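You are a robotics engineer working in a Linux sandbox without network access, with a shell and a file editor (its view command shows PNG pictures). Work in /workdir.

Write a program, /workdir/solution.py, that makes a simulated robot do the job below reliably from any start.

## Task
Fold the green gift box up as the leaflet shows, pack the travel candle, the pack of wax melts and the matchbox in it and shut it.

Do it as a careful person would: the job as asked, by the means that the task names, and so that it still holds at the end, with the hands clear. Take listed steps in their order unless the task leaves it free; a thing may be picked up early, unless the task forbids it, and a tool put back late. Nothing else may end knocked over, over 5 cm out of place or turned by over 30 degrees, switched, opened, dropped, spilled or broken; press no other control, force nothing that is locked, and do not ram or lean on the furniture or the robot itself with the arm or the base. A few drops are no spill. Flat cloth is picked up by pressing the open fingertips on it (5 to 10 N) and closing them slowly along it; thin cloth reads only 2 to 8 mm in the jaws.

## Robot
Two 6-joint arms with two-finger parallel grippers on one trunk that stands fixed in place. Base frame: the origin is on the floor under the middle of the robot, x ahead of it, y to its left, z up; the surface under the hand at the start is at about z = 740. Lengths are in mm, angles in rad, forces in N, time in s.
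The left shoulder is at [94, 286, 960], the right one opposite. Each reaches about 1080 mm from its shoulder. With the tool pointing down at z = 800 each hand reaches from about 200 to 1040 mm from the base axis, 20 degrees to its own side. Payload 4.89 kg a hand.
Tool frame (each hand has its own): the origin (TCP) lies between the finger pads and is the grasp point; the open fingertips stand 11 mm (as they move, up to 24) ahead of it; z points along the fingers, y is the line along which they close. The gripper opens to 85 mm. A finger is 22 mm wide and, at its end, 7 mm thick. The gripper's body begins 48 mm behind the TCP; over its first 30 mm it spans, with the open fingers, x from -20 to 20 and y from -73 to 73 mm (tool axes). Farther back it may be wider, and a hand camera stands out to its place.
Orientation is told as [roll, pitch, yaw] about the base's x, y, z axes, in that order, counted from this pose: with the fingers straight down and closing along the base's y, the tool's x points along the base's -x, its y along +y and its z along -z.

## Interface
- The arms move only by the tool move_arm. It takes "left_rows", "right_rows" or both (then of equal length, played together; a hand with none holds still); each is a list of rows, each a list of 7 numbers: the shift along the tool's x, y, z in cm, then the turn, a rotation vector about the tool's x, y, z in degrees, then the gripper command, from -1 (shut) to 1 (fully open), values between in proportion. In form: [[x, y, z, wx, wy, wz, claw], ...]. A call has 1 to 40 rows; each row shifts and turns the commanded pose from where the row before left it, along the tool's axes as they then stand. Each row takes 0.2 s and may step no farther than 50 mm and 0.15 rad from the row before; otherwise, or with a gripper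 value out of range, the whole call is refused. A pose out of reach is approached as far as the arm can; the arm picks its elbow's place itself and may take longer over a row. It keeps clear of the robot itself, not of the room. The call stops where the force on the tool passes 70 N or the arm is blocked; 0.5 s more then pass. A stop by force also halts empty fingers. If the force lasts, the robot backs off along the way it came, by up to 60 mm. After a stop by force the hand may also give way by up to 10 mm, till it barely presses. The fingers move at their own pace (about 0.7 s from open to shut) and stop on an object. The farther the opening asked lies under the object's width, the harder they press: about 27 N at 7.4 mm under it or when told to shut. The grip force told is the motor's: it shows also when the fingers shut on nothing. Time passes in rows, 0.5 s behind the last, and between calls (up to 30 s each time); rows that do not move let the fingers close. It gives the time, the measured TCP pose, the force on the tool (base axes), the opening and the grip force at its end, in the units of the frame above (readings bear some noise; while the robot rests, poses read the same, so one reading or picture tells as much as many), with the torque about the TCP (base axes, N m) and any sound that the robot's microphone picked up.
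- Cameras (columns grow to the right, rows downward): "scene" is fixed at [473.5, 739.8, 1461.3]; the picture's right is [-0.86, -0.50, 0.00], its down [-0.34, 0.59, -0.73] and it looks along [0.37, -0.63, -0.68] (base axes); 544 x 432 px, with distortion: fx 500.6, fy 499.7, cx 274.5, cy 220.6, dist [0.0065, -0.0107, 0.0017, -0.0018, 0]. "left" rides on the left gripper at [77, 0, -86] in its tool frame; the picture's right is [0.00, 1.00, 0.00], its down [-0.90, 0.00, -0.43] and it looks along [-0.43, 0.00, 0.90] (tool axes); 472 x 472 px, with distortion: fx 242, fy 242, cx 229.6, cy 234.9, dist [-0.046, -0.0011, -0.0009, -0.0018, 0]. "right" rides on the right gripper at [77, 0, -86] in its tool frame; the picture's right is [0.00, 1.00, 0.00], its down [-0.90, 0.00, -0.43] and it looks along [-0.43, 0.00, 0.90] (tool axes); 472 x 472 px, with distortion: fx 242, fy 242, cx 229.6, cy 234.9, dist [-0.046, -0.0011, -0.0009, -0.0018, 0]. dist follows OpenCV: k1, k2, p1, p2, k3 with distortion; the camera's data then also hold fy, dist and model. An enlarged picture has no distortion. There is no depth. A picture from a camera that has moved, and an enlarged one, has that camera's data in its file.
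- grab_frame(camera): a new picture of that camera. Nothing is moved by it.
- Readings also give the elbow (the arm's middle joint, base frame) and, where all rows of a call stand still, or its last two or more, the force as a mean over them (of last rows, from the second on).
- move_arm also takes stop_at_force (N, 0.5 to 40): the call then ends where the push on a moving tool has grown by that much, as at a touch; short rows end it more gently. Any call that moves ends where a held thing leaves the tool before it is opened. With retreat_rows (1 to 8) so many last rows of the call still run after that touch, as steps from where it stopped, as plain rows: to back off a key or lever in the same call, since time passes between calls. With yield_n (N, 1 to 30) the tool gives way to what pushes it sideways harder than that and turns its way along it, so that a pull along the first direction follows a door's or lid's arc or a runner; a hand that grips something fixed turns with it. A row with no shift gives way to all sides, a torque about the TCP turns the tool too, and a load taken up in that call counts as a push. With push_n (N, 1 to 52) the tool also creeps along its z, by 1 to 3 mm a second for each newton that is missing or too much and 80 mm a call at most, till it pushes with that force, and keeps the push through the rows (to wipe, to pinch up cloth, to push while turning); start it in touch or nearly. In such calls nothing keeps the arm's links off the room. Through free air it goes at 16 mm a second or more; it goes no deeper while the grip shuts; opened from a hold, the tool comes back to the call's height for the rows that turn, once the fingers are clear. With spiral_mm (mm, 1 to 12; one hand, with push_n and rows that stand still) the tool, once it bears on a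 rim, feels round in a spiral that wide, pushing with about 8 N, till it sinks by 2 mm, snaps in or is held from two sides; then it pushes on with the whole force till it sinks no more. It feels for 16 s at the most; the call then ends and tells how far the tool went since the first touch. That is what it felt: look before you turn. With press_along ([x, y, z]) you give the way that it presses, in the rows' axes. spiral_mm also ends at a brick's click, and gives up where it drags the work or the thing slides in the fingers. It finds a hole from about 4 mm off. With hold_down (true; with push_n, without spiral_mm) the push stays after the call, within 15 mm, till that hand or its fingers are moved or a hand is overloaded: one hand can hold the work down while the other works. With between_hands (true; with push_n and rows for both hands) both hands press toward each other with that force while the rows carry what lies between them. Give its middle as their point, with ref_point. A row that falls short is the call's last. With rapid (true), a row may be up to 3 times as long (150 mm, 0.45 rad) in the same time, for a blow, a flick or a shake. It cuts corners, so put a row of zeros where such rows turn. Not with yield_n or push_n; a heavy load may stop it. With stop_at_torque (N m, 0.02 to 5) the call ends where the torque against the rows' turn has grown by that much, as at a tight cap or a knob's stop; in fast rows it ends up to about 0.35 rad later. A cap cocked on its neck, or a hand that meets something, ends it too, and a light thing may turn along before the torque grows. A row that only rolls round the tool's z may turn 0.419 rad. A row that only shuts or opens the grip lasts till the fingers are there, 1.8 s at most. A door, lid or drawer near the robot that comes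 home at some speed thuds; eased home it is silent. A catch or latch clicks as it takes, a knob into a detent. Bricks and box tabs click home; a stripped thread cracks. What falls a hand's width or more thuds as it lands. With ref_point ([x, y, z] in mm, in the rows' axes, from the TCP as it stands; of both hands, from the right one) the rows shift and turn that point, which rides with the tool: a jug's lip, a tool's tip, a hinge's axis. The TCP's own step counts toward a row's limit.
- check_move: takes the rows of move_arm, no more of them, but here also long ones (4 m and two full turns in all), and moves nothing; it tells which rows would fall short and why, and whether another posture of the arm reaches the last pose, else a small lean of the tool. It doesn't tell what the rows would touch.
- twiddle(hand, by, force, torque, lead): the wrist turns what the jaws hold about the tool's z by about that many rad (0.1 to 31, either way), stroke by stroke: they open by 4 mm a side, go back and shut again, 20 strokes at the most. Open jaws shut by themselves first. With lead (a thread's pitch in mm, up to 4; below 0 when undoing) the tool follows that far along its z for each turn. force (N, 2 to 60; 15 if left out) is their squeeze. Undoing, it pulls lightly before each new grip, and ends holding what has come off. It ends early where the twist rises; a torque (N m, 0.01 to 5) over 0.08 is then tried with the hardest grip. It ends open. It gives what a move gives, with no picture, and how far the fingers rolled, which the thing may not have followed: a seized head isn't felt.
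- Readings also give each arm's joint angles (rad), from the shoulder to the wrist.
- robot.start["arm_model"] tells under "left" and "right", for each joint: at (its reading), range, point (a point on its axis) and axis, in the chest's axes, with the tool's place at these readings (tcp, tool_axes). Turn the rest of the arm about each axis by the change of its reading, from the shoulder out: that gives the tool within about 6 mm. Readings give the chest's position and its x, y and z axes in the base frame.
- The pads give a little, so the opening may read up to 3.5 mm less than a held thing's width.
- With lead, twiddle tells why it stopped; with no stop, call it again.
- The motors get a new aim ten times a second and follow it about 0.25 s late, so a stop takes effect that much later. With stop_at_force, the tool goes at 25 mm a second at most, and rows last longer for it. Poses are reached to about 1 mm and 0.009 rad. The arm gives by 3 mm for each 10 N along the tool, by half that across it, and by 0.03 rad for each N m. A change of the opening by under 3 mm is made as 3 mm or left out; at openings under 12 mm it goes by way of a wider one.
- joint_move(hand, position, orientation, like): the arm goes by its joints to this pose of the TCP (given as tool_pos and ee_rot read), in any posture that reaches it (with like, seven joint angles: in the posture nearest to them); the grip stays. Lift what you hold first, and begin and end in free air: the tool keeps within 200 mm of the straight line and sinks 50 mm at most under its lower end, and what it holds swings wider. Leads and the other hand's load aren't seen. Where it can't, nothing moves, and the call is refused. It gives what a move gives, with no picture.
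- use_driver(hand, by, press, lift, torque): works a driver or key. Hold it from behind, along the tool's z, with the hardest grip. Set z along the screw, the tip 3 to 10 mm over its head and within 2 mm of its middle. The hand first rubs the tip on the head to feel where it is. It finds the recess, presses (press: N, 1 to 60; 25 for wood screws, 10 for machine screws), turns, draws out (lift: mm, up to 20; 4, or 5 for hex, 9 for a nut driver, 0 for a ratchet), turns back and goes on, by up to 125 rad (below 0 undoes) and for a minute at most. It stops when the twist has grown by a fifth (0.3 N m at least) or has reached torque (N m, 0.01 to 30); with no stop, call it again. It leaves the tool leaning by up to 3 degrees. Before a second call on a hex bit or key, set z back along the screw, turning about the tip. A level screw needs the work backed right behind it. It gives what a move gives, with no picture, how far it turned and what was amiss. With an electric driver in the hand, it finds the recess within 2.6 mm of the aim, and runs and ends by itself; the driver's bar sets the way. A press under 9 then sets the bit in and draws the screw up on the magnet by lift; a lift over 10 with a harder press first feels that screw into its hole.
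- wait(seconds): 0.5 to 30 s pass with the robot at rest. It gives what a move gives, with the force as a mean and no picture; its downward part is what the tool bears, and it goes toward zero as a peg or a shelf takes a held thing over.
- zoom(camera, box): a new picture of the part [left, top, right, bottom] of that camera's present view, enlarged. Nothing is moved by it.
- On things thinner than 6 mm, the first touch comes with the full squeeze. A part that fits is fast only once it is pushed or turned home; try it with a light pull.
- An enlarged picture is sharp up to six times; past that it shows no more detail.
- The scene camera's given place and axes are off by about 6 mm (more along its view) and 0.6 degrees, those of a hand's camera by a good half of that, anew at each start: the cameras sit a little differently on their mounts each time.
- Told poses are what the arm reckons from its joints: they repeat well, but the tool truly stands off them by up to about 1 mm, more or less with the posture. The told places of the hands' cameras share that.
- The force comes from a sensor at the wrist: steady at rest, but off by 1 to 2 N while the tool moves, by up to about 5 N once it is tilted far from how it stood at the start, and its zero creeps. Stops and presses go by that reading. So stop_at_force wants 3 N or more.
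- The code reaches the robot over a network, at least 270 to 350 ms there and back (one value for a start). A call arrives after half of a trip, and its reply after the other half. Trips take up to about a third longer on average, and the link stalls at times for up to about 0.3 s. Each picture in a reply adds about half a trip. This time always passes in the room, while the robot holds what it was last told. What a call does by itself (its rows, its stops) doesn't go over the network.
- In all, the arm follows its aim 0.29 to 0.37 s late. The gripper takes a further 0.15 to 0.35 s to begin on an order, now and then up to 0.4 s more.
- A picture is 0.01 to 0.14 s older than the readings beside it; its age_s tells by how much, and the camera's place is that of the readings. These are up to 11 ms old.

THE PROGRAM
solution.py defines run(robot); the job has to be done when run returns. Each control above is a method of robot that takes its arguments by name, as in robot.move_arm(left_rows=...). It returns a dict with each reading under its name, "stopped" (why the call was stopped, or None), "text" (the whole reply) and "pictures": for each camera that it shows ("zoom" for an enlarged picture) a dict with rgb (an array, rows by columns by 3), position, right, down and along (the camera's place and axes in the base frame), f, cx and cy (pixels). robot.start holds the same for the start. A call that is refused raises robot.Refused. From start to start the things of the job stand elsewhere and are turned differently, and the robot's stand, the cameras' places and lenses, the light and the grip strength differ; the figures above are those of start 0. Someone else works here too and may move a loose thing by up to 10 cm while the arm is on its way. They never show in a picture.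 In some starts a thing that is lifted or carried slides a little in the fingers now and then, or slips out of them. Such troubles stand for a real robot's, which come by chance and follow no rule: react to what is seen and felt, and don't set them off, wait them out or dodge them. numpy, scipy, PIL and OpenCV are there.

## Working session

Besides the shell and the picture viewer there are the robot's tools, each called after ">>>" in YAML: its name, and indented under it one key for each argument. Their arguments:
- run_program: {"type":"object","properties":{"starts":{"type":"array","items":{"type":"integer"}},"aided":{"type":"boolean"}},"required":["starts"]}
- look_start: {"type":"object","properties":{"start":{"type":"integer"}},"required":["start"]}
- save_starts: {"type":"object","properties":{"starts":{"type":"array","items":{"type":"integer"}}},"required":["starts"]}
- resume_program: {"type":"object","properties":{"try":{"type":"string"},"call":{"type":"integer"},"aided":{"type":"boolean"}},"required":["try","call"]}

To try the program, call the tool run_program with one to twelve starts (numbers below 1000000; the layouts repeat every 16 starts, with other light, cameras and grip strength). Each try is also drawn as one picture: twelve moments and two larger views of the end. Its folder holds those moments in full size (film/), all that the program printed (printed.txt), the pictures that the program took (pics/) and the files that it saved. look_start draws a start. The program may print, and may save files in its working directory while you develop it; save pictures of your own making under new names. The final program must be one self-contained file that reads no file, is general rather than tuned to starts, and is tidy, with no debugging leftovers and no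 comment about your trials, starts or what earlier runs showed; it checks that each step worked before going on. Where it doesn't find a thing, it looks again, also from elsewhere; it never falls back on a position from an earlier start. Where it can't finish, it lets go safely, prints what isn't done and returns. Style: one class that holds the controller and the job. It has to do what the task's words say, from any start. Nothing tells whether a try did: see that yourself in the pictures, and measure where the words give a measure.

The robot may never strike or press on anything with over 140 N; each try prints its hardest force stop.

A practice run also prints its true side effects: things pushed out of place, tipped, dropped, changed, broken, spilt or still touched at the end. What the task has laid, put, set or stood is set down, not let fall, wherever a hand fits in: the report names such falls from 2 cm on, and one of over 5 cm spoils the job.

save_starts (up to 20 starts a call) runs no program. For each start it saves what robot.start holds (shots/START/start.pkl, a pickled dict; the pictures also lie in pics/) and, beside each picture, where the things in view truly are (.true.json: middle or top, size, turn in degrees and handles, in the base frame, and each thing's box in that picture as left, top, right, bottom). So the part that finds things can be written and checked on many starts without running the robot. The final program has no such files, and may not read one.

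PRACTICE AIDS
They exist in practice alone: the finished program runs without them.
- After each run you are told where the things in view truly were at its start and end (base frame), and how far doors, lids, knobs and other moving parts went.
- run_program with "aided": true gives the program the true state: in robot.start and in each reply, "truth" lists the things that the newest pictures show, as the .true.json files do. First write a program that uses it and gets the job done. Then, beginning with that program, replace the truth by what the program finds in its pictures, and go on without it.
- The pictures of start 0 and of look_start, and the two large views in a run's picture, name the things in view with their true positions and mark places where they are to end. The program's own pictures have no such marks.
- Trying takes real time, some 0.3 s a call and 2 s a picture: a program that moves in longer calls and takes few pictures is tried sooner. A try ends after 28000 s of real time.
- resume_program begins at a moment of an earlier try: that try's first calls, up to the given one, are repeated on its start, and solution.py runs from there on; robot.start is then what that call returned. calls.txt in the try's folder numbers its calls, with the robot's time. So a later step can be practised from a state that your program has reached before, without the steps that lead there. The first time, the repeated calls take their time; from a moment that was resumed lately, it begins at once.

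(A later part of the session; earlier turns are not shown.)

```bash
cd /workdir && cat parts/a_head.py parts/b_paths.py parts/c_move.py
```

```text
"""Folds a roll-end gift box from its flat blank, packs three things in it and shuts it."""
import itertools
import re

import cv2
import numpy as np
from scipy.optimize import least_squares
from scipy.spatial import cKDTree
from scipy.spatial.transform import Rotation

HANDS = ("left", "right")
SIDE = {"left": -1, "right": 1}
OTHER = {"left": "right", "right": "left"}
TOOL_DOWN = np.diag([-1.0, 1.0, -1.0])
X, Y, UP = np.eye(3)
TABLE_Z = 740.0
# The upper corner of the kitchen counter, with some margin, from the near left corner of the table's top.
COUNTER = np.array([177.0, -328.0, 185.0])

# The left arm; the right one is its mirror image.
ARM_BASE, UPPER_ARM, FOREARM, NECK, HAND = np.array([60.0, 420.0, 960.0]), 425.0, 392.0, 100.0, 242.0
SHOULDER_INSET, FOREARM_INSET, WRIST_INSET = 138.0, 7.0, 134.0
JOINT_LOW, JOINT_HIGH = np.array([[-2.9, -1.6, 0.22, -1.1, 0.3, -3.0], [2.9, 1.9, 2.75, 4.7, 2.84, 3.0]])
LEVERS = np.array([850.0, 850.0, 600.0, 300.0, 270.0, 100.0])
HAND_CAMERA = np.array([77.0, 0.0, -86.0])
# Where the parts begin in the row of balls that encloses an arm.
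FIRST_WRIST_BALL, FIRST_HAND_BALL, FIRST_GRIPPER_BALL, FIRST_FINGER_BALL = 17, 24, 30, 38

# The things in packing order: length, width, height, where each is set down and how far it is then pushed aside.
CANDLE, MELTS, MATCHBOX = "travel candle", "pack of wax melts", "matchbox"
THINGS = {
    CANDLE: dict(size=(56, 56, 26), place=(18, 12), push=(27, 5), bite=11, offset=0),
    MELTS: dict(size=(72, 40, 18), place=(-26, 4), push=(-26, 0), bite=11, offset=0),
    MATCHBOX: dict(size=(56, 36, 17), place=(-4, -14), push=None, bite=9, offset=4),
}

LABEL = 47.0

# The box, in its own frame: origin under the middle of its floor, x to the right, y towards the lid.
CARD = 1.5
HALF_X, HALF_Y, WALL = 90.7, 53.6, 60.0
EAR_X, WING_X, RIM = 88.4, 82.5, 4.7
LID_Y, TUCK_Y, BALANCE_Y = 113.6, 218.1, 57.0
OVERHANG, KNEE = 28.0, 32.0
STAGES = ("edge", "tipping", "ears", "first wall", "second wall", "packing", "closing")
# What a place costs the plan if it leaves an arm next to no room.
TIGHT = 15
OPEN_BOX = {"front": 90, "back": 90, **{f"{hand} {panel}": 90 for hand in HANDS
                                        for panel in ("outer", "rim", "inner", "front ear", "back ear")}}


def both_halves(half):
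    return half + [(-x, y) for x, y in reversed(half)]


def strip(x0, y0, x1, y1):
    return [(x0, -y0), (x1, -y1), (x1, y1), (x0, y0)]


def blank_panels():
    """For each panel of the flat blank: the panel it hangs on, a point on its crease, the way it points, its outline."""
    ear = [(EAR_X, 56.5), (133, 56.5), (137, 60), (137, 97.5), (113.5, 111.5), (EAR_X, 112.5)]
    wing = [(WING_X, 114.5), (95, 118), (105, 123.5), (122, 141), (135.5, 159), (135.5, 195), (WING_X, 214)]
    tuck = [(78.5, TUCK_Y), (78.5, 252), (76, 262), (68, 270.5), (57, 273.5)]
    panels = {
        "floor": (None, (0, 0), (0, 1), both_halves([(HALF_X, -HALF_Y), (HALF_X, HALF_Y)])),
        "front": ("floor", (0, -HALF_Y), (0, -1), both_halves([(EAR_X, -HALF_Y), (EAR_X, -113), (10, -113), (7, -105)])),
        "back": ("floor", (0, HALF_Y), (0, 1), both_halves([(EAR_X, HALF_Y), (EAR_X, LID_Y)])),
        "lid": ("back", (0, LID_Y), (0, 1), both_halves([(83.5, LID_Y), (83.5, TUCK_Y)])),
        "tuck": ("lid", (0, TUCK_Y), (0, 1), both_halves(tuck)),
    }
    for hand, side in SIDE.items():
        for name, parent, crease, outline in [
                ("front ear", "front", EAR_X, [(x, -y) for x, y in ear]), ("back ear", "back", EAR_X, ear),
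                ("outer", "floor", HALF_X, strip(HALF_X, 54.5, 150.8, 54.5)),
                ("rim", hand + " outer", 150.8, strip(150.8, 54.5, 155.5, 52)),
                ("inner", hand + " rim", 155.5, strip(155.5, 51.5, 215, 48.5)), ("wing", "lid", WING_X, wing)]:
            panels[f"{hand} {name}"] = parent, (side * crease, 0), (side, 0), [(side * x, y) for x, y in outline]
    return panels


PANELS = blank_panels()


def vec(*values):
    return np.array(values, float)


def unit(v):
    return np.asarray(v, float) / np.linalg.norm(v, axis=-1, keepdims=True)


def dot(a, b):
    return np.sum(a * b, axis=-1)


def sin(degrees):
    return np.sin(np.radians(degrees))


def cos(degrees):
    return np.cos(np.radians(degrees))


def wrap(degrees):
    return (degrees + 180) % 360 - 180


def turn(axis, degrees):
    return cv2.Rodrigues(unit(axis) * np.radians(degrees))[0]


def rigid(position=(0, 0, 0), axes=np.eye(3)):
    pose = np.eye(4)
    pose[:3, :3], pose[:3, 3] = axes, position
    return pose


def flat(x, y, heading=0.0, z=0.0):
    return rigid((x, y, z), turn(UP, heading))


def hinge(point, axis, degrees):
    """The motion that turns space about a line."""
    axes = turn(axis, degrees)
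    return rigid(np.asarray(point, float) - axes @ point, axes)


def carry(pose, points):
    return np.asarray(points, float) @ pose[:3, :3].T + pose[:3, 3]


def within(frame, pose):
    """A pose as seen from a frame."""
    return np.linalg.solve(frame, pose)


def shifted(pose, by):
    return rigid(by) @ pose


def backed(pose, by):
    return pose @ rigid((0, 0, -by))


def heading_of(pose):
    return np.degrees(np.arctan2(pose[1, 0], pose[0, 0]))


def gap(a, b):
    return np.linalg.norm(a[:3, 3] - b[:3, 3])


def turn_between(a, b):
    return Rotation.from_matrix(a[:3, :3].T @ b[:3, :3]).as_rotvec()


def blend(a, b, share):
    return rigid(a[:3, 3] + share * (b[:3, 3] - a[:3, 3]), a[:3, :3] @ cv2.Rodrigues(share * turn_between(a, b))[0])


def tip_ahead(opening):
    """How far the fingertips stand ahead of the tool's origin."""
    return np.interp(opening, [0, 20, 40, 60, 85], [24, 24, 22.2, 18.6, 11])


def tool(tip, along, camera, opening=0.0, finger=None):
    """The tool pose that points along `along`, camera to the side of `camera`, with `tip` between the
    fingertips or, given `finger`, at the inner edge of the fingertip that lies on that side."""
    z = unit(along)
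    x = unit(np.asarray(camera, float) - z * (z @ camera))
    y = np.cross(z, x)
    origin = np.asarray(tip, float) - tip_ahead(opening) * z
    if finger is not None:
        origin = origin - np.sign(y @ finger) * y * opening / 2
    return rigid(origin, np.column_stack([x, y, z]))


def touching(panel, spot, along, camera):
    """The pose of a shut hand whose fingertips touch the outer face of a panel at `spot` (as on the flat blank)."""
    pose = tool((0, 0, 0), along, camera)
    corners = carry(pose, [(x * sx, y * sy, z) for sx in (-1, 1) for sy in (-1, 1)
                           for x, y, z in ((11, 0, 24), (11, 5.8, 24), (7, 13, 17.5))])
    inward = panel[:3, 2]
    depth = corners @ inward
    weights = np.exp((depth - depth.max()) / 2.5)
    contact = weights @ corners / weights.sum()
    contact += inward * (depth.max() - contact @ inward)
    return shifted(pose, carry(panel, (*spot, 0)) - contact)


def folded(name, angles):
    """Where a panel of the flat blank goes when the creases stand at `angles`."""
    parent, crease, (dx, dy), _ = PANELS[name]
    if parent is None:
        return np.eye(4)
    return folded(parent, angles) @ hinge((*crease, CARD / 2), (dy, -dx, 0), angles.get(name, 0.0))


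def outline_of(name):
    return np.array([(x, y, CARD / 2) for x, y in PANELS[name][3]])


def edge_points(name, spacing):
    """Points along a panel's outline, and the outline's direction at each."""
    points, ways, corners = [], [], outline_of(name)
    for a, b in zip(corners, np.roll(corners, -1, 0)):
        count = max(1, round(np.linalg.norm(b - a) / spacing))
        points += [a + (b - a) * (k + 0.5) / count for k in range(count)]
        ways += [unit(b - a)] * count
    return np.array(points), np.array(ways)


def face_points(name):
    """Points all over a panel."""
    edge = edge_points(name, 12)[0]
    return np.vstack([edge.mean(0) + share * (edge - edge.mean(0)) for share in (1.0, 0.7, 0.35)])


EDGES = {name: edge_points(name, 5) for name in PANELS}
FACES = {name: face_points(name) for name in PANELS}


def card_points(angles):
    return np.vstack([carry(folded(name, angles), points) for name, points in FACES.items()])


def top_points(name):
    """Points all over a thing's top, in the frame of its middle."""
    points = grid(np.linspace(-0.5, 0.5, 11), np.linspace(-0.5, 0.5, 11), 0.5).reshape(-1, 3)
    if name == CANDLE:
        points[:, :2] *= 0.5 / np.maximum(0.5, np.hypot(*points[:, :2].T))[:, None]
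    return points * THINGS[name]["size"]


def solve_arm(hand, poses):
    """The elbow-up joint angles for tool poses; a row of NaN for a pose out of reach."""
    poses = np.reshape(poses, (-1, 4, 4)) * vec(1, -SIDE[hand], 1, 1)[:, None]
    x, z = poses[:, :3, 0], poses[:, :3, 2]
    wrist = poses[:, :3, 3] - HAND * z - ARM_BASE
    with np.errstate(invalid="ignore"):
        bearing = np.arctan2(wrist[:, 1], wrist[:, 0]) + np.arcsin(WRIST_INSET / np.hypot(wrist[:, 0], wrist[:, 1]))
        out = np.outer(np.cos(bearing), X) + np.outer(np.sin(bearing), Y)
        across = np.cross(UP, out)
        neck = unit(np.cross(z, across))
        far, high = dot(wrist - NECK * neck, out), (wrist - NECK * neck)[:, 2]
        elbow = np.arccos((far ** 2 + high ** 2 - UPPER_ARM ** 2 - FOREARM ** 2) / (2 * UPPER_ARM * FOREARM))
        shoulder = np.arctan2(far, high) - np.arctan2(FOREARM * np.sin(elbow), UPPER_ARM + FOREARM * np.cos(elbow))
        joints = np.column_stack([-bearing, shoulder, elbow, shoulder + elbow + np.arctan2(neck[:, 2], dot(neck, out)),
                                  np.arccos(-dot(z, across)), np.arctan2(dot(np.cross(neck, x), z), -dot(neck, x))])
    joints[~((joints > JOINT_LOW) & (joints < JOINT_HIGH)).all(1)] = np.nan
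    return joints


def place_arm(hand, joints, opening=85.0):
    """The tool poses at these joint angles, and for each the balls (x, y, z, radius) that enclose the arm."""
    bearing, shoulder, elbow, pitch, tilt, roll = np.reshape(joints, (-1, 6)).T[:, :, None]
    out = np.cos(bearing) * X - np.sin(bearing) * Y
    across = np.cross(UP, out)
    start = ARM_BASE - SHOULDER_INSET * across
    bend = start + UPPER_ARM * (np.sin(shoulder) * out + np.cos(shoulder) * UP)
    inner_bend = bend + (SHOULDER_INSET - FOREARM_INSET) * across
    end = inner_bend + FOREARM * (np.sin(shoulder + elbow) * out + np.cos(shoulder + elbow) * UP)
    nape = end - (WRIST_INSET - FOREARM_INSET) * across
    neck = np.cos(pitch - shoulder - elbow) * out + np.sin(pitch - shoulder - elbow) * UP
    z = np.sin(tilt) * np.cross(across, neck) - np.cos(tilt) * across
    x = np.sin(roll) * np.cross(z, neck) - np.cos(roll) * neck
    y, tcp = np.cross(z, x), nape + NECK * neck + HAND * z
    links = [(start, bend, 62, 6), (bend - 20 * across, inner_bend, 62, 3), (inner_bend, end, 48, 8),
             (end + 15 * across, nape, 45, 4), (nape - 20 * neck, nape + NECK * neck, 45, 3),
             (tcp - 275 * z, tcp - 100 * z, 43, 6), (tcp - 35 * x - 102 * z, tcp + 78 * x - 100 * z, 24, 4),
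             (tcp - 50 * y - 66 * z, tcp + 50 * y - 66 * z, 25, 4)]
    for way in (-1, 1):
        tip = tcp + way * (opening / 2 + 3) * y + (tip_ahead(opening) - 10) * z
        links.append((tip, tip + way * 7 * y - 42 * z, 13, 3))
    mirror = vec(1, -SIDE[hand], 1)
    balls = np.concatenate([np.dstack([np.linspace(a, b, count, axis=1) * mirror, np.full((len(a), count), radius)])
                            for a, b, radius, count in links], axis=1)
    poses = np.tile(np.eye(4), (len(tcp), 1, 1))
    poses[:, :3] = np.stack([x * mirror, np.cross(z * mirror, x * mirror), z * mirror, tcp * mirror], axis=2)
    return poses, balls


def swept(hand, poses):
    """The balls that enclose the arm at any of these tool poses."""
    balls = place_arm(hand, solve_arm(hand, poses))[1].reshape(-1, 4)
    return balls[~np.isnan(balls[:, 0])]


def as_balls(points, radius):
    return np.c_[points, np.full(len(points), radius)]


def room_between(balls, others):
    """For each posture of an arm, the least distance to any of the other balls."""
    others = np.reshape(others, (-1, 4))
    apart = np.linalg.norm(balls[:, :, None, :3] - others[:, :3], axis=3) - balls[:, :, None, 3] - others[:, 3]
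    return apart.min(axis=(1, 2))


def reachable(hand, poses):
    return not np.isnan(solve_arm(hand, poses)).any()


def camera_pose(picture):
    return rigid(picture["position"], np.column_stack([picture[axis] for axis in ("right", "down", "along")]))


def is_card(colour):
    return (colour[..., 0] < -0.17) & (colour[..., 1] < -0.08)


def is_wood(colour):
    red, blue, value = np.moveaxis(colour, -1, 0)
    return (red > 0) & (red < 0.6) & (blue < -0.25) & (value > 30) & (red - blue > np.interp(value, [80, 180], [0.6, 0.42]))


def is_thing(name, colour, shade):
    """The melts are purple, the matchbox is red, and the candle tin has a white label on top. In the shade all is
    darker and warmer."""
    red, blue, value = np.moveaxis(colour, -1, 0)
    if name == MELTS:
        return (red > 0.08) & (blue > 0.18 - shade) & (value > 40 - 50 * shade)
    if name == MATCHBOX:
        return (red > 0.58 + shade / 2) & (blue > -0.5 - shade) & (red + blue > 0.3) & (value > 50 - 80 * shade)
    return (red > -0.09) & (red < 0.17 + shade) & (blue > -0.27 - shade) & (blue < 0.11) & (value > 105 - 250 * shade)


def grid(xs, ys, z=0.0):
    return np.dstack([*np.meshgrid(xs, ys), np.full((len(ys), len(xs)), z)])


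def disc(radius):
    return cv2.getStructuringElement(cv2.MORPH_ELLIPSE, (2 * round(radius) + 1,) * 2)


# Hand poses in the box's frame.

def table_pin(hand, panel):
    """Shut fingertips just over the floor or the tuck flap of the flat card, the hand leaning to its own side."""
    x, y, lean = {"floor": (55, 22, -0.2), "tuck": (62, 255, 0.3)}[panel]
    return tool((SIDE[hand] * x, y, 7), (-0.8 * SIDE[hand], -lean, -1), -Y)


def front_grip(hand, angle=90.0, tipped=0.0):
    """The hand holds the front wall at `angle`, with the floor `tipped` about its back crease."""
    side = SIDE[hand]
    grip = tool((35 * side, -HALF_Y - 23, CARD / 2), (-side * sin(25), cos(25), 0), side * X)
    return hinge((0, HALF_Y, CARD / 2), -X, tipped) @ folded("front", {"front": angle}) @ grip


def tipping_path(hand):
    """The floor is tipped over until the back crease is folded far enough to stay up."""
    return [shifted(front_grip(hand, 50 - 68 * tipped / 140, tipped), (1 + sin(tipped)) * UP) for tipped in range(0, 141, 10)]


def ear_path(hand, wall):
    """The fingertips sweep an ear round to 160 degrees, from where it springs back to a right angle."""
    side, way = SIDE[hand], {"front": -1, "back": 1}[wall]
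    name, path = f"{hand} {wall} ear", []
    for angle in range(-35, 161, 15):
        if wall == "back":
            # The hand turns its narrow side to the lid's wing, which swings forward with the back wall.
            stand, lean = 60, np.interp(angle, [0, 80, 130, 160], [0.1, -0.65, -0.65, -0.55])
            out, roll = np.interp(angle, [70, 130], [1.15, 0.8]), np.interp(angle, [15, 120], [0, 85])
< truncated lines 366-538 >
...  return [(frame @ step[0], step[1]) if isinstance(step, tuple) else frame @ step for step in path]


# What the two hands do at the same time, stage by stage, for choosing where the box is to lie.

def edge_stage(holder):
    grip, pin = front_grip(holder, 30), table_pin(OTHER[holder], "floor")
    return [{holder: [backed(grip, 45), grip, front_grip(holder, 50)], OTHER[holder]: [shifted(pin, 30 * UP), pin]}]


def tipping_stage(holder):
    pin = table_pin(OTHER[holder], "tuck")
    return [{holder: tipping_path(holder), OTHER[holder]: [shifted(pin, 30 * UP), pin]}]


def ear_stage(holder):
    scenes = [{holder: [front_grip(holder, 10, 80), front_grip(holder, 142)]},
              {hand: [front_grip(hand), backed(front_grip(hand), 55)] for hand in HANDS}]
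    return scenes + [{OTHER[hand]: [front_grip(OTHER[hand])], hand: ear_path(hand, "back") + ear_path(hand, "front")}
                     for hand in HANDS]


def first_wall_stage(hand, swing):
    other = OTHER[hand]
    return [{other: [motion @ front_grip(other) for motion in tilting_motions(hand, swing)]},
            {other: [front_grip(other)], hand: side_wall_path(hand)},
            {other: [backed(ear_grip(other, 62), 50), ear_grip(other, 62), ear_grip(other, 89)]},
            {other: [ear_grip(other, 89)], hand: rolling_path(hand) + [backed(wall_grip(hand), 55)]}]


def second_wall_stage(hand):
    other = OTHER[hand]
    return [{other: [motion @ wall_grip(other) for motion in tilting_motions(hand, 0)]},
            {other: [wall_grip(other)], hand: side_wall_path(hand) + rolling_path(hand)}]


def packing_stage(closer):
    holder = OTHER[closer]
    return [{closer: [backed(wall_grip(closer), 60), wall_grip(closer)], holder: wing_path(holder)},
            {holder: [wall_grip(holder)]}, *({closer: path} for path in packing_paths()),
            *({hand: [shifted(rim_press(hand), 30 * UP)]} for hand in HANDS)]


def closing_stage(closer):
    holder = OTHER[closer]
    return [{holder: [backed(wall_grip(holder), 60), wall_grip(holder)],
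             closer: wing_path(closer) + tuck_path(closer) + [backed(tuck_fork(closer, *angles), 50) for angles in ((0, 0), (8, 52))]},
            {holder: [shifted(rim_hold(holder), 40 * UP), rim_hold(holder)],
             closer: curling_path(closer) + lid_path(closer)}, {closer: [wall_grip(closer)]}]




class GiftBoxJob:
    """A step that fails for good raises RuntimeError."""

    def __init__(self, robot):
        self.robot = robot
        self.now = robot.start
        self.aim = {hand: self.pose(hand) for hand in HANDS}
        self.jaw = {hand: min(85.0, self.now[hand + "_opening"]) for hand in HANDS}
        self.busy, self.yielding = set(), set()
        self.load = dict.fromkeys(HANDS)
        self.clicks = 0
        self.mount = {camera: np.eye(4) for camera in ("scene", *HANDS)}
        self.calibrated = False
        self.first_pictures = robot.start["pictures"]
        self.on_hand = {hand: within(self.pose(hand), camera_pose(self.first_pictures[hand])) for hand in HANDS}
        # Until the table is seen, all that lies ahead at its height counts as solid.
        self.table, self.ends, self.clutter = flat(300, 0, -90, TABLE_Z), vec(-700, 700), None
        self.box, self.angles = None, {}
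        self.things, self.packed, self.snags = {}, [], 0
        self.places, self.holder, self.closer, self.swing = {}, None, None, None

    # ------------------------------------------------------------------ moving

    def pose(self, hand):
        axes = Rotation.from_euler("xyz", self.now[hand + "_ee_rot"]).as_matrix() @ TOOL_DOWN
        return rigid(self.now[hand + "_tool_pos"], axes)

    def joints(self, hand):
        return np.delete(self.now[hand + "_joint angles"], 2)

    def arm(self, hand):
        return place_arm(hand, self.joints(hand), self.jaw[hand])[1]

    def go(self, hand, *path, step=30.0, twist=0.12, **options):
        """Moves through poses or (pose, opening) pairs; None stands still for a row.
        Returns whether the end was reached without a touch or the loss of the load."""
        goals, pose, opening = [], self.aim[hand], self.jaw[hand]
        for entry in path:
            goal, width = entry if isinstance(entry, tuple) else (entry, opening)
            goal = pose if goal is None else goal
            need = max(gap(pose, goal) / step, np.linalg.norm(turn_between(pose, goal)) / twist)
            count = max(1, int(np.ceil(need - 1e-6)))
            goals += [(blend(pose, goal, k / count), opening + (width - opening) * k / count) for k in range(1, count + 1)]
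            pose, opening = goal, width
        if hand not in self.yielding:
            self.make_way(OTHER[hand], swept(hand, [pose for pose, _ in goals[::-2]]))
        for first in range(0, len(goals), 40):
            stopped, row = self.send(hand, goals[first:first + 40], options)
            if not stopped:
                continue
            if "left the tool" in stopped:
                # Card that slides off the pads counts as lost, too.
                rest = goals[first + row - 1:]
                return not self.load[hand] and self.go(hand, *rest, step=step * 1.05, twist=twist * 1.05, **options)
            if "stop_at_force" in options:
                return False
            raise RuntimeError(f"the {hand} hand was {stopped}")
        return True

    def send(self, hand, goals, options):
        """Plays up to 40 rows and keeps track of the commanded pose. Returns why and in which row it stopped."""
        poses = [self.aim[hand]] + [pose for pose, _ in goals]
        rows = [[*map(float, within(a, b)[:3, 3] / 10), *map(float, np.degrees(turn_between(a, b))),
                 float(np.clip(opening / 42.5 - 1, -1, 1))] for a, (b, opening) in zip(poses, goals)]
        self.take_reply(self.robot.move_arm(**{hand + "_rows": rows}, **options))
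        stopped, at, row = self.now["stopped"], self.pose(hand), len(goals)
        self.aim[hand] = poses[-1]
        if stopped:
            named = re.search(r"row (\d+)", stopped)
            row = min(int(named.group(1)), row) if named else 1
            a, line = poses[row - 1], poses[row][:3, 3] - poses[row - 1][:3, 3]
            on_line = "row's line" in stopped and line @ line > 0.01
            self.aim[hand] = shifted(a, line * ((at - a)[:3, 3] @ line) / (line @ line)) if on_line else at
        elif hand + " hand out of reach" in self.now["text"]:
            self.aim[hand] = at
        elif "push_n" in options:
            self.aim[hand] = rigid(at[:3, 3] - 5 * UP, poses[-1][:3, :3])
        self.jaw[hand] = goals[row - 1][1]
        return stopped, row

    def take_reply(self, reply):
        self.now = reply
        self.clicks += sum(sounds.count("click") for sounds in re.findall(r"heard:(.*)", reply["text"]))

    def settle(self, hand):
        """In free air, the commanded pose is the measured one."""
        at = self.pose(hand)
        self.aim[hand] = blend(self.aim[hand], at, 1.0 if gap(at, self.aim[hand]) > 1.6 else 0.3)

    def set_jaw(self, hand, opening):
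        self.go(hand, (None, opening), None, None)

    def withdraw(self, hand, by=55.0, up=0.0, opening=None):
        if opening is not None:
            self.set_jaw(hand, opening)
        self.go(hand, shifted(backed(self.aim[hand], by), up * UP))
        self.settle(hand)
        self.busy.discard(hand)

    def press(self, hand, newtons, *path, **options):
        """Presses down on what lies under the fingertips, along a path if one is given."""
        down = self.aim[hand][:3, :3].T @ -UP
        return self.go(hand, *(path or [None] * 5), push_n=newtons, press_along=down.tolist(), **options)

    def wait(self, seconds):
        self.take_reply(self.robot.wait(seconds=seconds))

    def room(self, balls, near=()):
        """For each posture, the arm's least distance to the furniture, the robot's beam and the points `near`."""
        radius, index = balls[..., 3], np.arange(balls.shape[1])
        x, y, z = np.moveaxis(carry(np.linalg.inv(self.table), balls[..., :3]), -1, 0)
        inside = np.minimum(x - self.ends[0], self.ends[1] - x)
        apart = [np.linalg.norm(np.maximum(0, [-inside, -y, z]), axis=0) + 25 * (radius < 20),
                 np.linalg.norm(np.maximum(0, np.dstack([x - self.ends[0], y, z]) - COUNTER), axis=2),
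                 np.where(index >= FIRST_WRIST_BALL, np.hypot(*np.maximum(0, [balls[..., 0] - 175, balls[..., 2] - 798])), np.inf),
                 np.where(index >= FIRST_HAND_BALL, inside + 60, np.inf)]
        if self.clutter is not None:
            apart.append(np.hypot(self.clutter.query(np.dstack([x, y]))[0], np.maximum(0, z - 290)))
        if len(near):
            apart.append(cKDTree(near).query(balls[..., :3], distance_upper_bound=200)[0] - 25 * (index < FIRST_HAND_BALL))
        return (np.min(apart, axis=0) - radius).min(1)

    def loose_points(self, without=None, card=None):
        """Points on the things that lie about and on the card, which is where it is now unless its points are given."""
        if card is None:
            card = np.zeros((0, 3)) if self.box is None else carry(self.box, card_points(self.angles))
        return np.vstack([card] + [carry(pose, top_points(name)) for name, pose in self.things.items() if name != without])

    def route(self, hand, goal, opening, beside, margin=22):
        """Postures that lead to the goal clear of everything, `beside` being the other arm; or None."""
        def ways_out(pose):
            inward = unit(ARM_BASE * (1, -SIDE[hand], 0) - pose[:3, 3] * (1, 1, 0))
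            joints = solve_arm(hand, [shifted(backed(pose, back), up * UP + pull * inward) for back, up, pull in (
                (0, 0, 0), (60, 0, 0), (0, 60, 0), (0, 140, 0), (0, 230, 0), (60, 100, 0), (0, 70, 70), (0, 170, 130))])
            return joints[~np.isnan(joints[:, 0])]

        def postures(corners):
            return np.vstack([corners[:1]] + [np.linspace(a, b, int(abs(b - a) @ LEVERS / 25) + 2)[1:]
                                              for a, b in zip(corners, corners[1:])])

        def is_clear(joints):
            poses, balls = place_arm(hand, joints, max(opening, self.jaw[hand]))
            if self.load[hand]:
                balls = np.hstack([balls, np.c_[poses[:, :3] @ (0, 0, 24, 1), np.full(len(poses), 38)][:, None]])
            room = self.room(balls, near)
            gone = np.r_[0, np.cumsum(np.linalg.norm(np.diff(balls[:, FIRST_HAND_BALL:, :3], axis=0), axis=2).max(1))]

            def enough(room):
                return (room > np.minimum(margin, np.minimum(room[0] + gone / 5, room[-1] + (gone[-1] - gone) / 5)) - 4).all()
            return enough(room) and (beside is None or enough(room_between(balls, beside)))

        start, end, near = self.joints(hand), solve_arm(hand, goal)[0], self.loose_points(self.load[hand])
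        pairs = list(itertools.product([start, *ways_out(self.aim[hand])[1:]], ways_out(goal)))
        random = np.random.default_rng(0)
        detours = [(a, (a + b) / 2 + random.normal(0, 0.35, 6) * (1, 1, 1, 1, 0.6, 0.3), b)
                   for a, b in (pairs[k] for k in random.integers(len(pairs), size=250))]
        for choices in (pairs, [way for way in detours if ((way[1] > JOINT_LOW) & (way[1] < JOINT_HIGH)).all()]):
            for corners in sorted((np.array([start, *via, end]) for via in choices),
                                  key=lambda corners: (abs(np.diff(corners, axis=0)) @ LEVERS).sum()):
                if is_clear(postures(corners)):
                    return [postures(leg) for leg in zip(corners, corners[1:]) if abs(leg[1] - leg[0]).max() > 0.01]
        return None

    def travel(self, hand, goal, opening=None, then=()):
        """Goes to a pose by a clear way. An idle other arm first makes way for this and for the poses `then`."""
        opening = self.jaw[hand] if opening is None else opening
        other, ahead = OTHER[hand], solve_arm(hand, poses_of([goal, *then]))
        if np.isnan(ahead).any():
            raise RuntimeError(f"the {hand} hand cannot reach its work")
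        if other not in self.busy:
            legs = self.route(hand, goal, opening, None) or []
            self.make_way(other, place_arm(hand, np.vstack([ahead] + [leg[::3] for leg in legs]))[1])
        legs = self.route(hand, goal, opening, self.arm(other))
        if legs is None and len(then):
            legs = self.route(hand, goal, opening, self.arm(other), 8)
        if legs is None:
            raise RuntimeError(f"the {hand} hand has no clear way")
        return self.follow(hand, legs, goal, opening)

    def follow(self, hand, legs, goal, opening):
        path, step = [], 30 if self.load[hand] else 45
        for leg in legs:
            poses = place_arm(hand, leg)[0]
            rows = np.cumsum([0] + [max(gap(a, b) / step, np.linalg.norm(turn_between(a, b)) / 0.13)
                                    for a, b in zip(poses, poses[1:])])
            marks = np.interp(np.linspace(0, rows[-1], int(rows[-1] * 1.05) + 2)[1:], rows, np.arange(len(leg)))
            path += [*place_arm(hand, leg[0] + np.outer(marks / (len(leg) - 1), leg[-1] - leg[0]))[0], None]
        path = path[:-2] + [goal, goal]
        path = path[:len(path) // 2] + [(pose, opening) for pose in path[len(path) // 2:]]
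        arrived = self.go(hand, *path, step=step, twist=0.13)
        if arrived and gap(self.pose(hand), goal) > 12:
            raise RuntimeError(f"the {hand} hand did not arrive")
        self.settle(hand)
        if arrived and gap(self.aim[hand], goal) > 1.5:
            return self.go(hand, goal)
        return arrived

    def make_way(self, hand, balls):
        """Moves an idle arm out of the way of the other arm's coming postures."""
        if hand in self.busy or not len(balls) or room_between(self.arm(hand), balls)[0] > 15:
            return
        spots = itertools.product(np.arange(self.ends[0] + 180, self.ends[1], 70), (-220, -140, -60, 40, 160, 280), (200, 300, 420))
        joints = solve_arm(hand, [tool(spot, -UP, ARM_BASE * (1, -SIDE[hand], 1) - spot) for spot in carry(self.table, list(spots))])
        joints = joints[joints[:, 2] > 0.5]
        rests, arms = place_arm(hand, joints)
        near, beside = self.loose_points(), self.arm(OTHER[hand])
        for margin in (70, 25):
            roomy = (k for k in np.argsort(abs(joints - self.joints(hand)) @ LEVERS) if min(
                room_between(arms[[k]], balls), room_between(arms[[k]], beside), self.room(arms[[k]], near) + 30) > margin)
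            for k in itertools.islice(roomy, 0, 24, 3):
                legs = self.route(hand, rests[k], self.jaw[hand], beside)
                if legs is not None:
                    self.yielding.add(hand)
                    self.follow(hand, legs, rests[k], self.jaw[hand])
                    self.yielding.clear()
                    return
```

```bash
cd /workdir && cat parts/b_paths.py | sed -n 1,215p
```

```text
# Hand poses in the box's frame.

def table_pin(hand, panel):
    """Shut fingertips just over the floor or the tuck flap of the flat card, the hand leaning to its own side."""
    x, y, lean = {"floor": (55, 22, -0.2), "tuck": (62, 255, 0.3)}[panel]
    return tool((SIDE[hand] * x, y, 7), (-0.8 * SIDE[hand], -lean, -1), -Y)


def front_grip(hand, angle=90.0, tipped=0.0):
    """The hand holds the front wall at `angle`, with the floor `tipped` about its back crease."""
    side = SIDE[hand]
    grip = tool((35 * side, -HALF_Y - 23, CARD / 2), (-side * sin(25), cos(25), 0), side * X)
    return hinge((0, HALF_Y, CARD / 2), -X, tipped) @ folded("front", {"front": angle}) @ grip


def tipping_path(hand):
    """The floor is tipped over until the back crease is folded far enough to stay up."""
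    return [shifted(front_grip(hand, 50 - 68 * tipped / 140, tipped), (1 + sin(tipped)) * UP) for tipped in range(0, 141, 10)]


def ear_path(hand, wall):
    """The fingertips sweep an ear round to 160 degrees, from where it springs back to a right angle."""
    side, way = SIDE[hand], {"front": -1, "back": 1}[wall]
    name, path = f"{hand} {wall} ear", []
    for angle in range(-35, 161, 15):
        if wall == "back":
            # The hand turns its narrow side to the lid's wing, which swings forward with the back wall.
            stand, lean = 60, np.interp(angle, [0, 80, 130, 160], [0.1, -0.65, -0.65, -0.55])
            out, roll = np.interp(angle, [70, 130], [1.15, 0.8]), np.interp(angle, [15, 120], [0, 85])
        else:
            stand, lean, out, roll = 90, np.interp(angle, [0, 160], [0.2, -0.1]), 0.45, 0
        panel = folded(name, {wall: stand, name: angle})
        pose = touching(panel, (side * (EAR_X + 36), way * (HALF_Y + 26)), (-side * out, -way * lean, -1),
                        (side * cos(roll), -sin(roll), 0))
        path.append(shifted(pose, UP * max(0.0, 17 - carry(pose, (0, 0, 24))[2])))
    return [shifted(path[0], (side * 50, 0, 40) if wall == "back" else 70 * UP)] + path


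def ear_grip(hand, angle):
    """The hand holds the back wall at `angle` by its ear."""
    side, name = SIDE[hand], hand + " back ear"
    grip = tool((side * (EAR_X + 22), HALF_Y + 26, CARD / 2), (-side * sin(34), -cos(34), 0), side * X)
    return folded(name, {"back": angle, name: 90}) @ grip


def tilting_motions(towards, swing):
    """The box is tilted over the crease of a side wall, which then stands off the table. A hand that would run out
    of reach swings the box round meanwhile."""
    side = SIDE[towards]
    return [flat(0, 0, -side * swing * share, 1) @ hinge((side * HALF_X, 0, 0), side * Y, 55 * share)
            for share in np.linspace(0, 1, 6)]


def side_wall_path(hand):
    """The fingertips go under the side wall and push it upright. They slide down it only once it is steep, or its
    edge would catch under the finger's knuckle."""
    side, path = SIDE[hand], []
    for outer, curl, spot in [(12, 0, 262), (12, 0, 200), (30, 2, 200), (48, 4, 200), (64, 8, 197), (76, 8, 184), (83, 3, 162),
                              (88, 0, 142), (91, 0, 134)]:
        angles = {hand + " outer": outer, hand + " rim": curl, hand + " inner": curl}
        panel = folded(hand + (" inner" if spot > 155 else " outer"), angles)
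        path.append(touching(panel, (side * spot, 0), (-side * sin(48), 0, -cos(48)), -Y))
    path[0][2, 3] = path[1][2, 3] = path[1][2, 3] + 3
    return path


def rolling_path(hand):
    """Poses and openings: one finger rolls the inner wall over while the other backs the outer wall."""
    side, path = SIDE[hand], []
    for outer, curl in [(42, 0), (56, 2), (70, 12), (82, 22), (88, 30)] + [(90, c) for c in (38, 45, 52, 59, 66, 72)]:
        angles = {hand + " outer": outer, hand + " rim": curl, hand + " inner": curl}
        tip = carry(folded(hand + " inner", angles), (side * np.interp(curl, [45, 60], [199, 204]), -4, 0))
        tilt = np.interp(curl, [45, 72], [48, 0])
        opening = max((HALF_X + CARD / 2 - side * tip[0]) / cos(tilt), 58 if curl < 45 else 0)
        path.append((tool(tip, (-side * sin(tilt), 0, -cos(tilt)), -Y, opening, UP - side * X), opening))
    return path


def pinching_path(hand):
    """The jaws bring the inner wall against the outer one. Pushed higher up, it would jam on the floor."""
    side = SIDE[hand]
    return [(tool((side * (HALF_X + CARD / 2), -4, height), -UP, -Y, opening, side * X), opening)
            for opening, height in ((29, 14.5), (24, 11.5), (20, 10), (16, 10), (12, 10.5), (6, 11.5))]


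def wall_grip(hand, height=26.0):
    """The hand holds a finished side wall."""
    return tool((SIDE[hand] * (HALF_X - RIM / 2), -12, height), (0, sin(22), -cos(22)), -Y)


def rim_press(hand):
    """The fingertips rest on a side wall's rim, over the inner wall."""
    side = SIDE[hand]
    return tool((side * (HALF_X - 3.2), -16, 62.5), (0, sin(8), -cos(8)), side * X)


def rim_hold(hand):
    """The fingertips rest on a side wall's outer edge and lean out, which leaves the lid room to pass."""
    side = SIDE[hand]
    return tool((side * (HALF_X + 6.2), -12, 59.2), (-side * sin(25), 0, -cos(25)), side * X)


def thing_grip(name, heading=0.0, lean=10.0):
    """Pose and opening of a hand that holds a thing, in the frame of the thing's middle. As they are left out,
    `heading` and `lean` give the grip for packing."""
    thing = THINGS[name]
    length, width, height = thing["size"]
    across = length if heading % 180 else width
    tip = (thing["offset"] * (across == width), 0, max(height - thing["bite"], 3 + 11 * abs(sin(lean))) - height / 2)
    return flat(0, 0, heading) @ tool(tip, (-sin(lean), 0, -cos(lean)), X, across), across


def thing_grips(name, leans, step):
    return [thing_grip(name, heading, lean) for lean in leans for heading in range(0, 360, 30 if name == CANDLE else step)]


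def moving_grips(name):
    return thing_grips(name, (0, 12, -15, 25, -28, -40), 90)


def packing_grips(name):
    return thing_grips(name, (10,), 180)


def packing_path(name, place):
    """The thing comes in over the front wall, under the lid's overhang, and down to its place."""
    x, y, z = place
    pose = flat(x, y, -90, CARD + THINGS[name]["size"][2] / 2) @ thing_grip(name)[0]
    return [shifted(pose, by) for by in ((0, -35 - y, 90), (0, -max(0, y), 62), (0, 0, z + 8), (0, 0, z))]


def pushing_path(name):
    """One open finger pushes the thing aside, while the hand tilts to keep the other clear of the wall."""
    thing = THINGS[name]
    (x, y), (dx, dy), (_, width, height) = thing["place"], thing["push"], thing["size"]
    side, lean = np.sign(dx), turn(X, 10)
    return [tool((x - side * (width / 2 + 3.5 * (tilt == 0)) + dx * share, y + dy * share,
                  CARD + height - thing["bite"] + 2 * share),
                 lean @ (side * sin(tilt) * X - cos(tilt) * UP), lean @ -Y, width + 7, -side * X)
            for share, tilt in ((0, 0), (0, 9), (0.25, 16), (0.5, 22), (0.75, 27), (1, 31))]


def nudging_path(spot, height, shift):
    """Shut fingertips come in over the front wall, go down to a spot in the box and slide along."""
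    x, y = spot
    tips = (x, -35, 105), (x, min(0, y), 75), (x, y, height), (x + shift[0], y + shift[1], height)
    return [tool(tip, (0, sin(10), -cos(10)), -Y) for tip in tips]


def packing_paths():
    return [np.array(packing_path(name, (*thing["place"], 0)) + (pushing_path(name) if thing["push"] else []))
            for name, thing in THINGS.items()]


def wing_path(hand):
    """The fingertips sweep a wing of the upright lid round, from where it springs back to a right angle."""
    side, name, path = SIDE[hand], hand + " wing", []
    for angle in range(-28, 153, 15):
        lean = np.interp(angle, [0, 60, 120], [0.4, -0.1, -0.7])
        path.append(touching(folded(name, {"back": 87, name: angle}), (side * (WING_X + 42), LID_Y + 48),
                             (-side * 1.2, -lean, -1), side * X))
    return [shifted(path[0], (side * 50, 0, 30))] + path


def tuck_fork(hand, lid, tuck):
    """The jaws straddle the tuck flap. Towards the end they reach its crease, where they push the lid back."""
    spot = (SIDE[hand] * 45, TUCK_Y + np.interp(tuck, [0, 90], [20, 7]), CARD / 2)
    slope = max(27, 93 - lid - tuck)
    return tool(carry(folded("tuck", {"back": 87, "lid": lid, "tuck": tuck}), spot), (0, cos(slope), -sin(slope)), SIDE[hand] * X)


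def tuck_path(hand, lid=0.0, tuck=0.0):
    """The jaws fold the tuck flap to a right angle, and bend the lid back meanwhile."""
    return [tuck_fork(hand, *angles) for angles in np.linspace((lid, tuck), (-24, 90), 8)]


def curling_path(hand, lid=0.0, tuck=55.0):
    """The front finger bears on the tuck flap, curls it against the lid's spring, and leads it down behind the front
    wall, while the rear finger takes the lid along."""
    path = []
    for lid, tuck, lean in ((lid, tuck, 5), (max(lid, 18), tuck + 4, 8), (max(lid, 30), 68, 10), (max(lid, 36), 80, 14),
                            (max(lid, 39), 95, 17), (41, 110, 15), (43, 120, 8), (51, 120, 16), (59, 120, 24), (66, 118, 32)):
        tip = carry(folded("tuck", {"back": 90, "lid": lid, "tuck": tuck}), (SIDE[hand] * 30, TUCK_Y + 30, 0))
        path.append(tool(tip, (0, sin(lean), -cos(lean)), SIDE[hand] * X, KNEE, -Y))
    return [shifted(path[0], 30 * UP)] + path


def lid_path(hand):
    """The hand turns about its rear finger, so that the front one lifts off the tuck flap, and pushes the lid down."""
    path = []
    for lid, lean in ((67, 20), (68, 5), (69, -10), (70, -20), (78, -20), (86, -16)):
        tip = carry(folded("lid", {"back": 90, "lid": lid}), (SIDE[hand] * 30, TUCK_Y - 24, 0))
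        path.append(tool(tip, (0, sin(lean), -cos(lean)), SIDE[hand] * X, KNEE, Y))
    return path


def poses_of(path):
    return np.array([step[0] if isinstance(step, tuple) else step for step in path])


def moved(frame, path):
    return [(frame @ step[0], step[1]) if isinstance(step, tuple) else frame @ step for step in path]


# What the two hands do at the same time, stage by stage, for choosing where the box is to lie.

def edge_stage(holder):
    grip, pin = front_grip(holder, 30), table_pin(OTHER[holder], "floor")
    return [{holder: [backed(grip, 45), grip, front_grip(holder, 50)], OTHER[holder]: [shifted(pin, 30 * UP), pin]}]


def tipping_stage(holder):
    pin = table_pin(OTHER[holder], "tuck")
```

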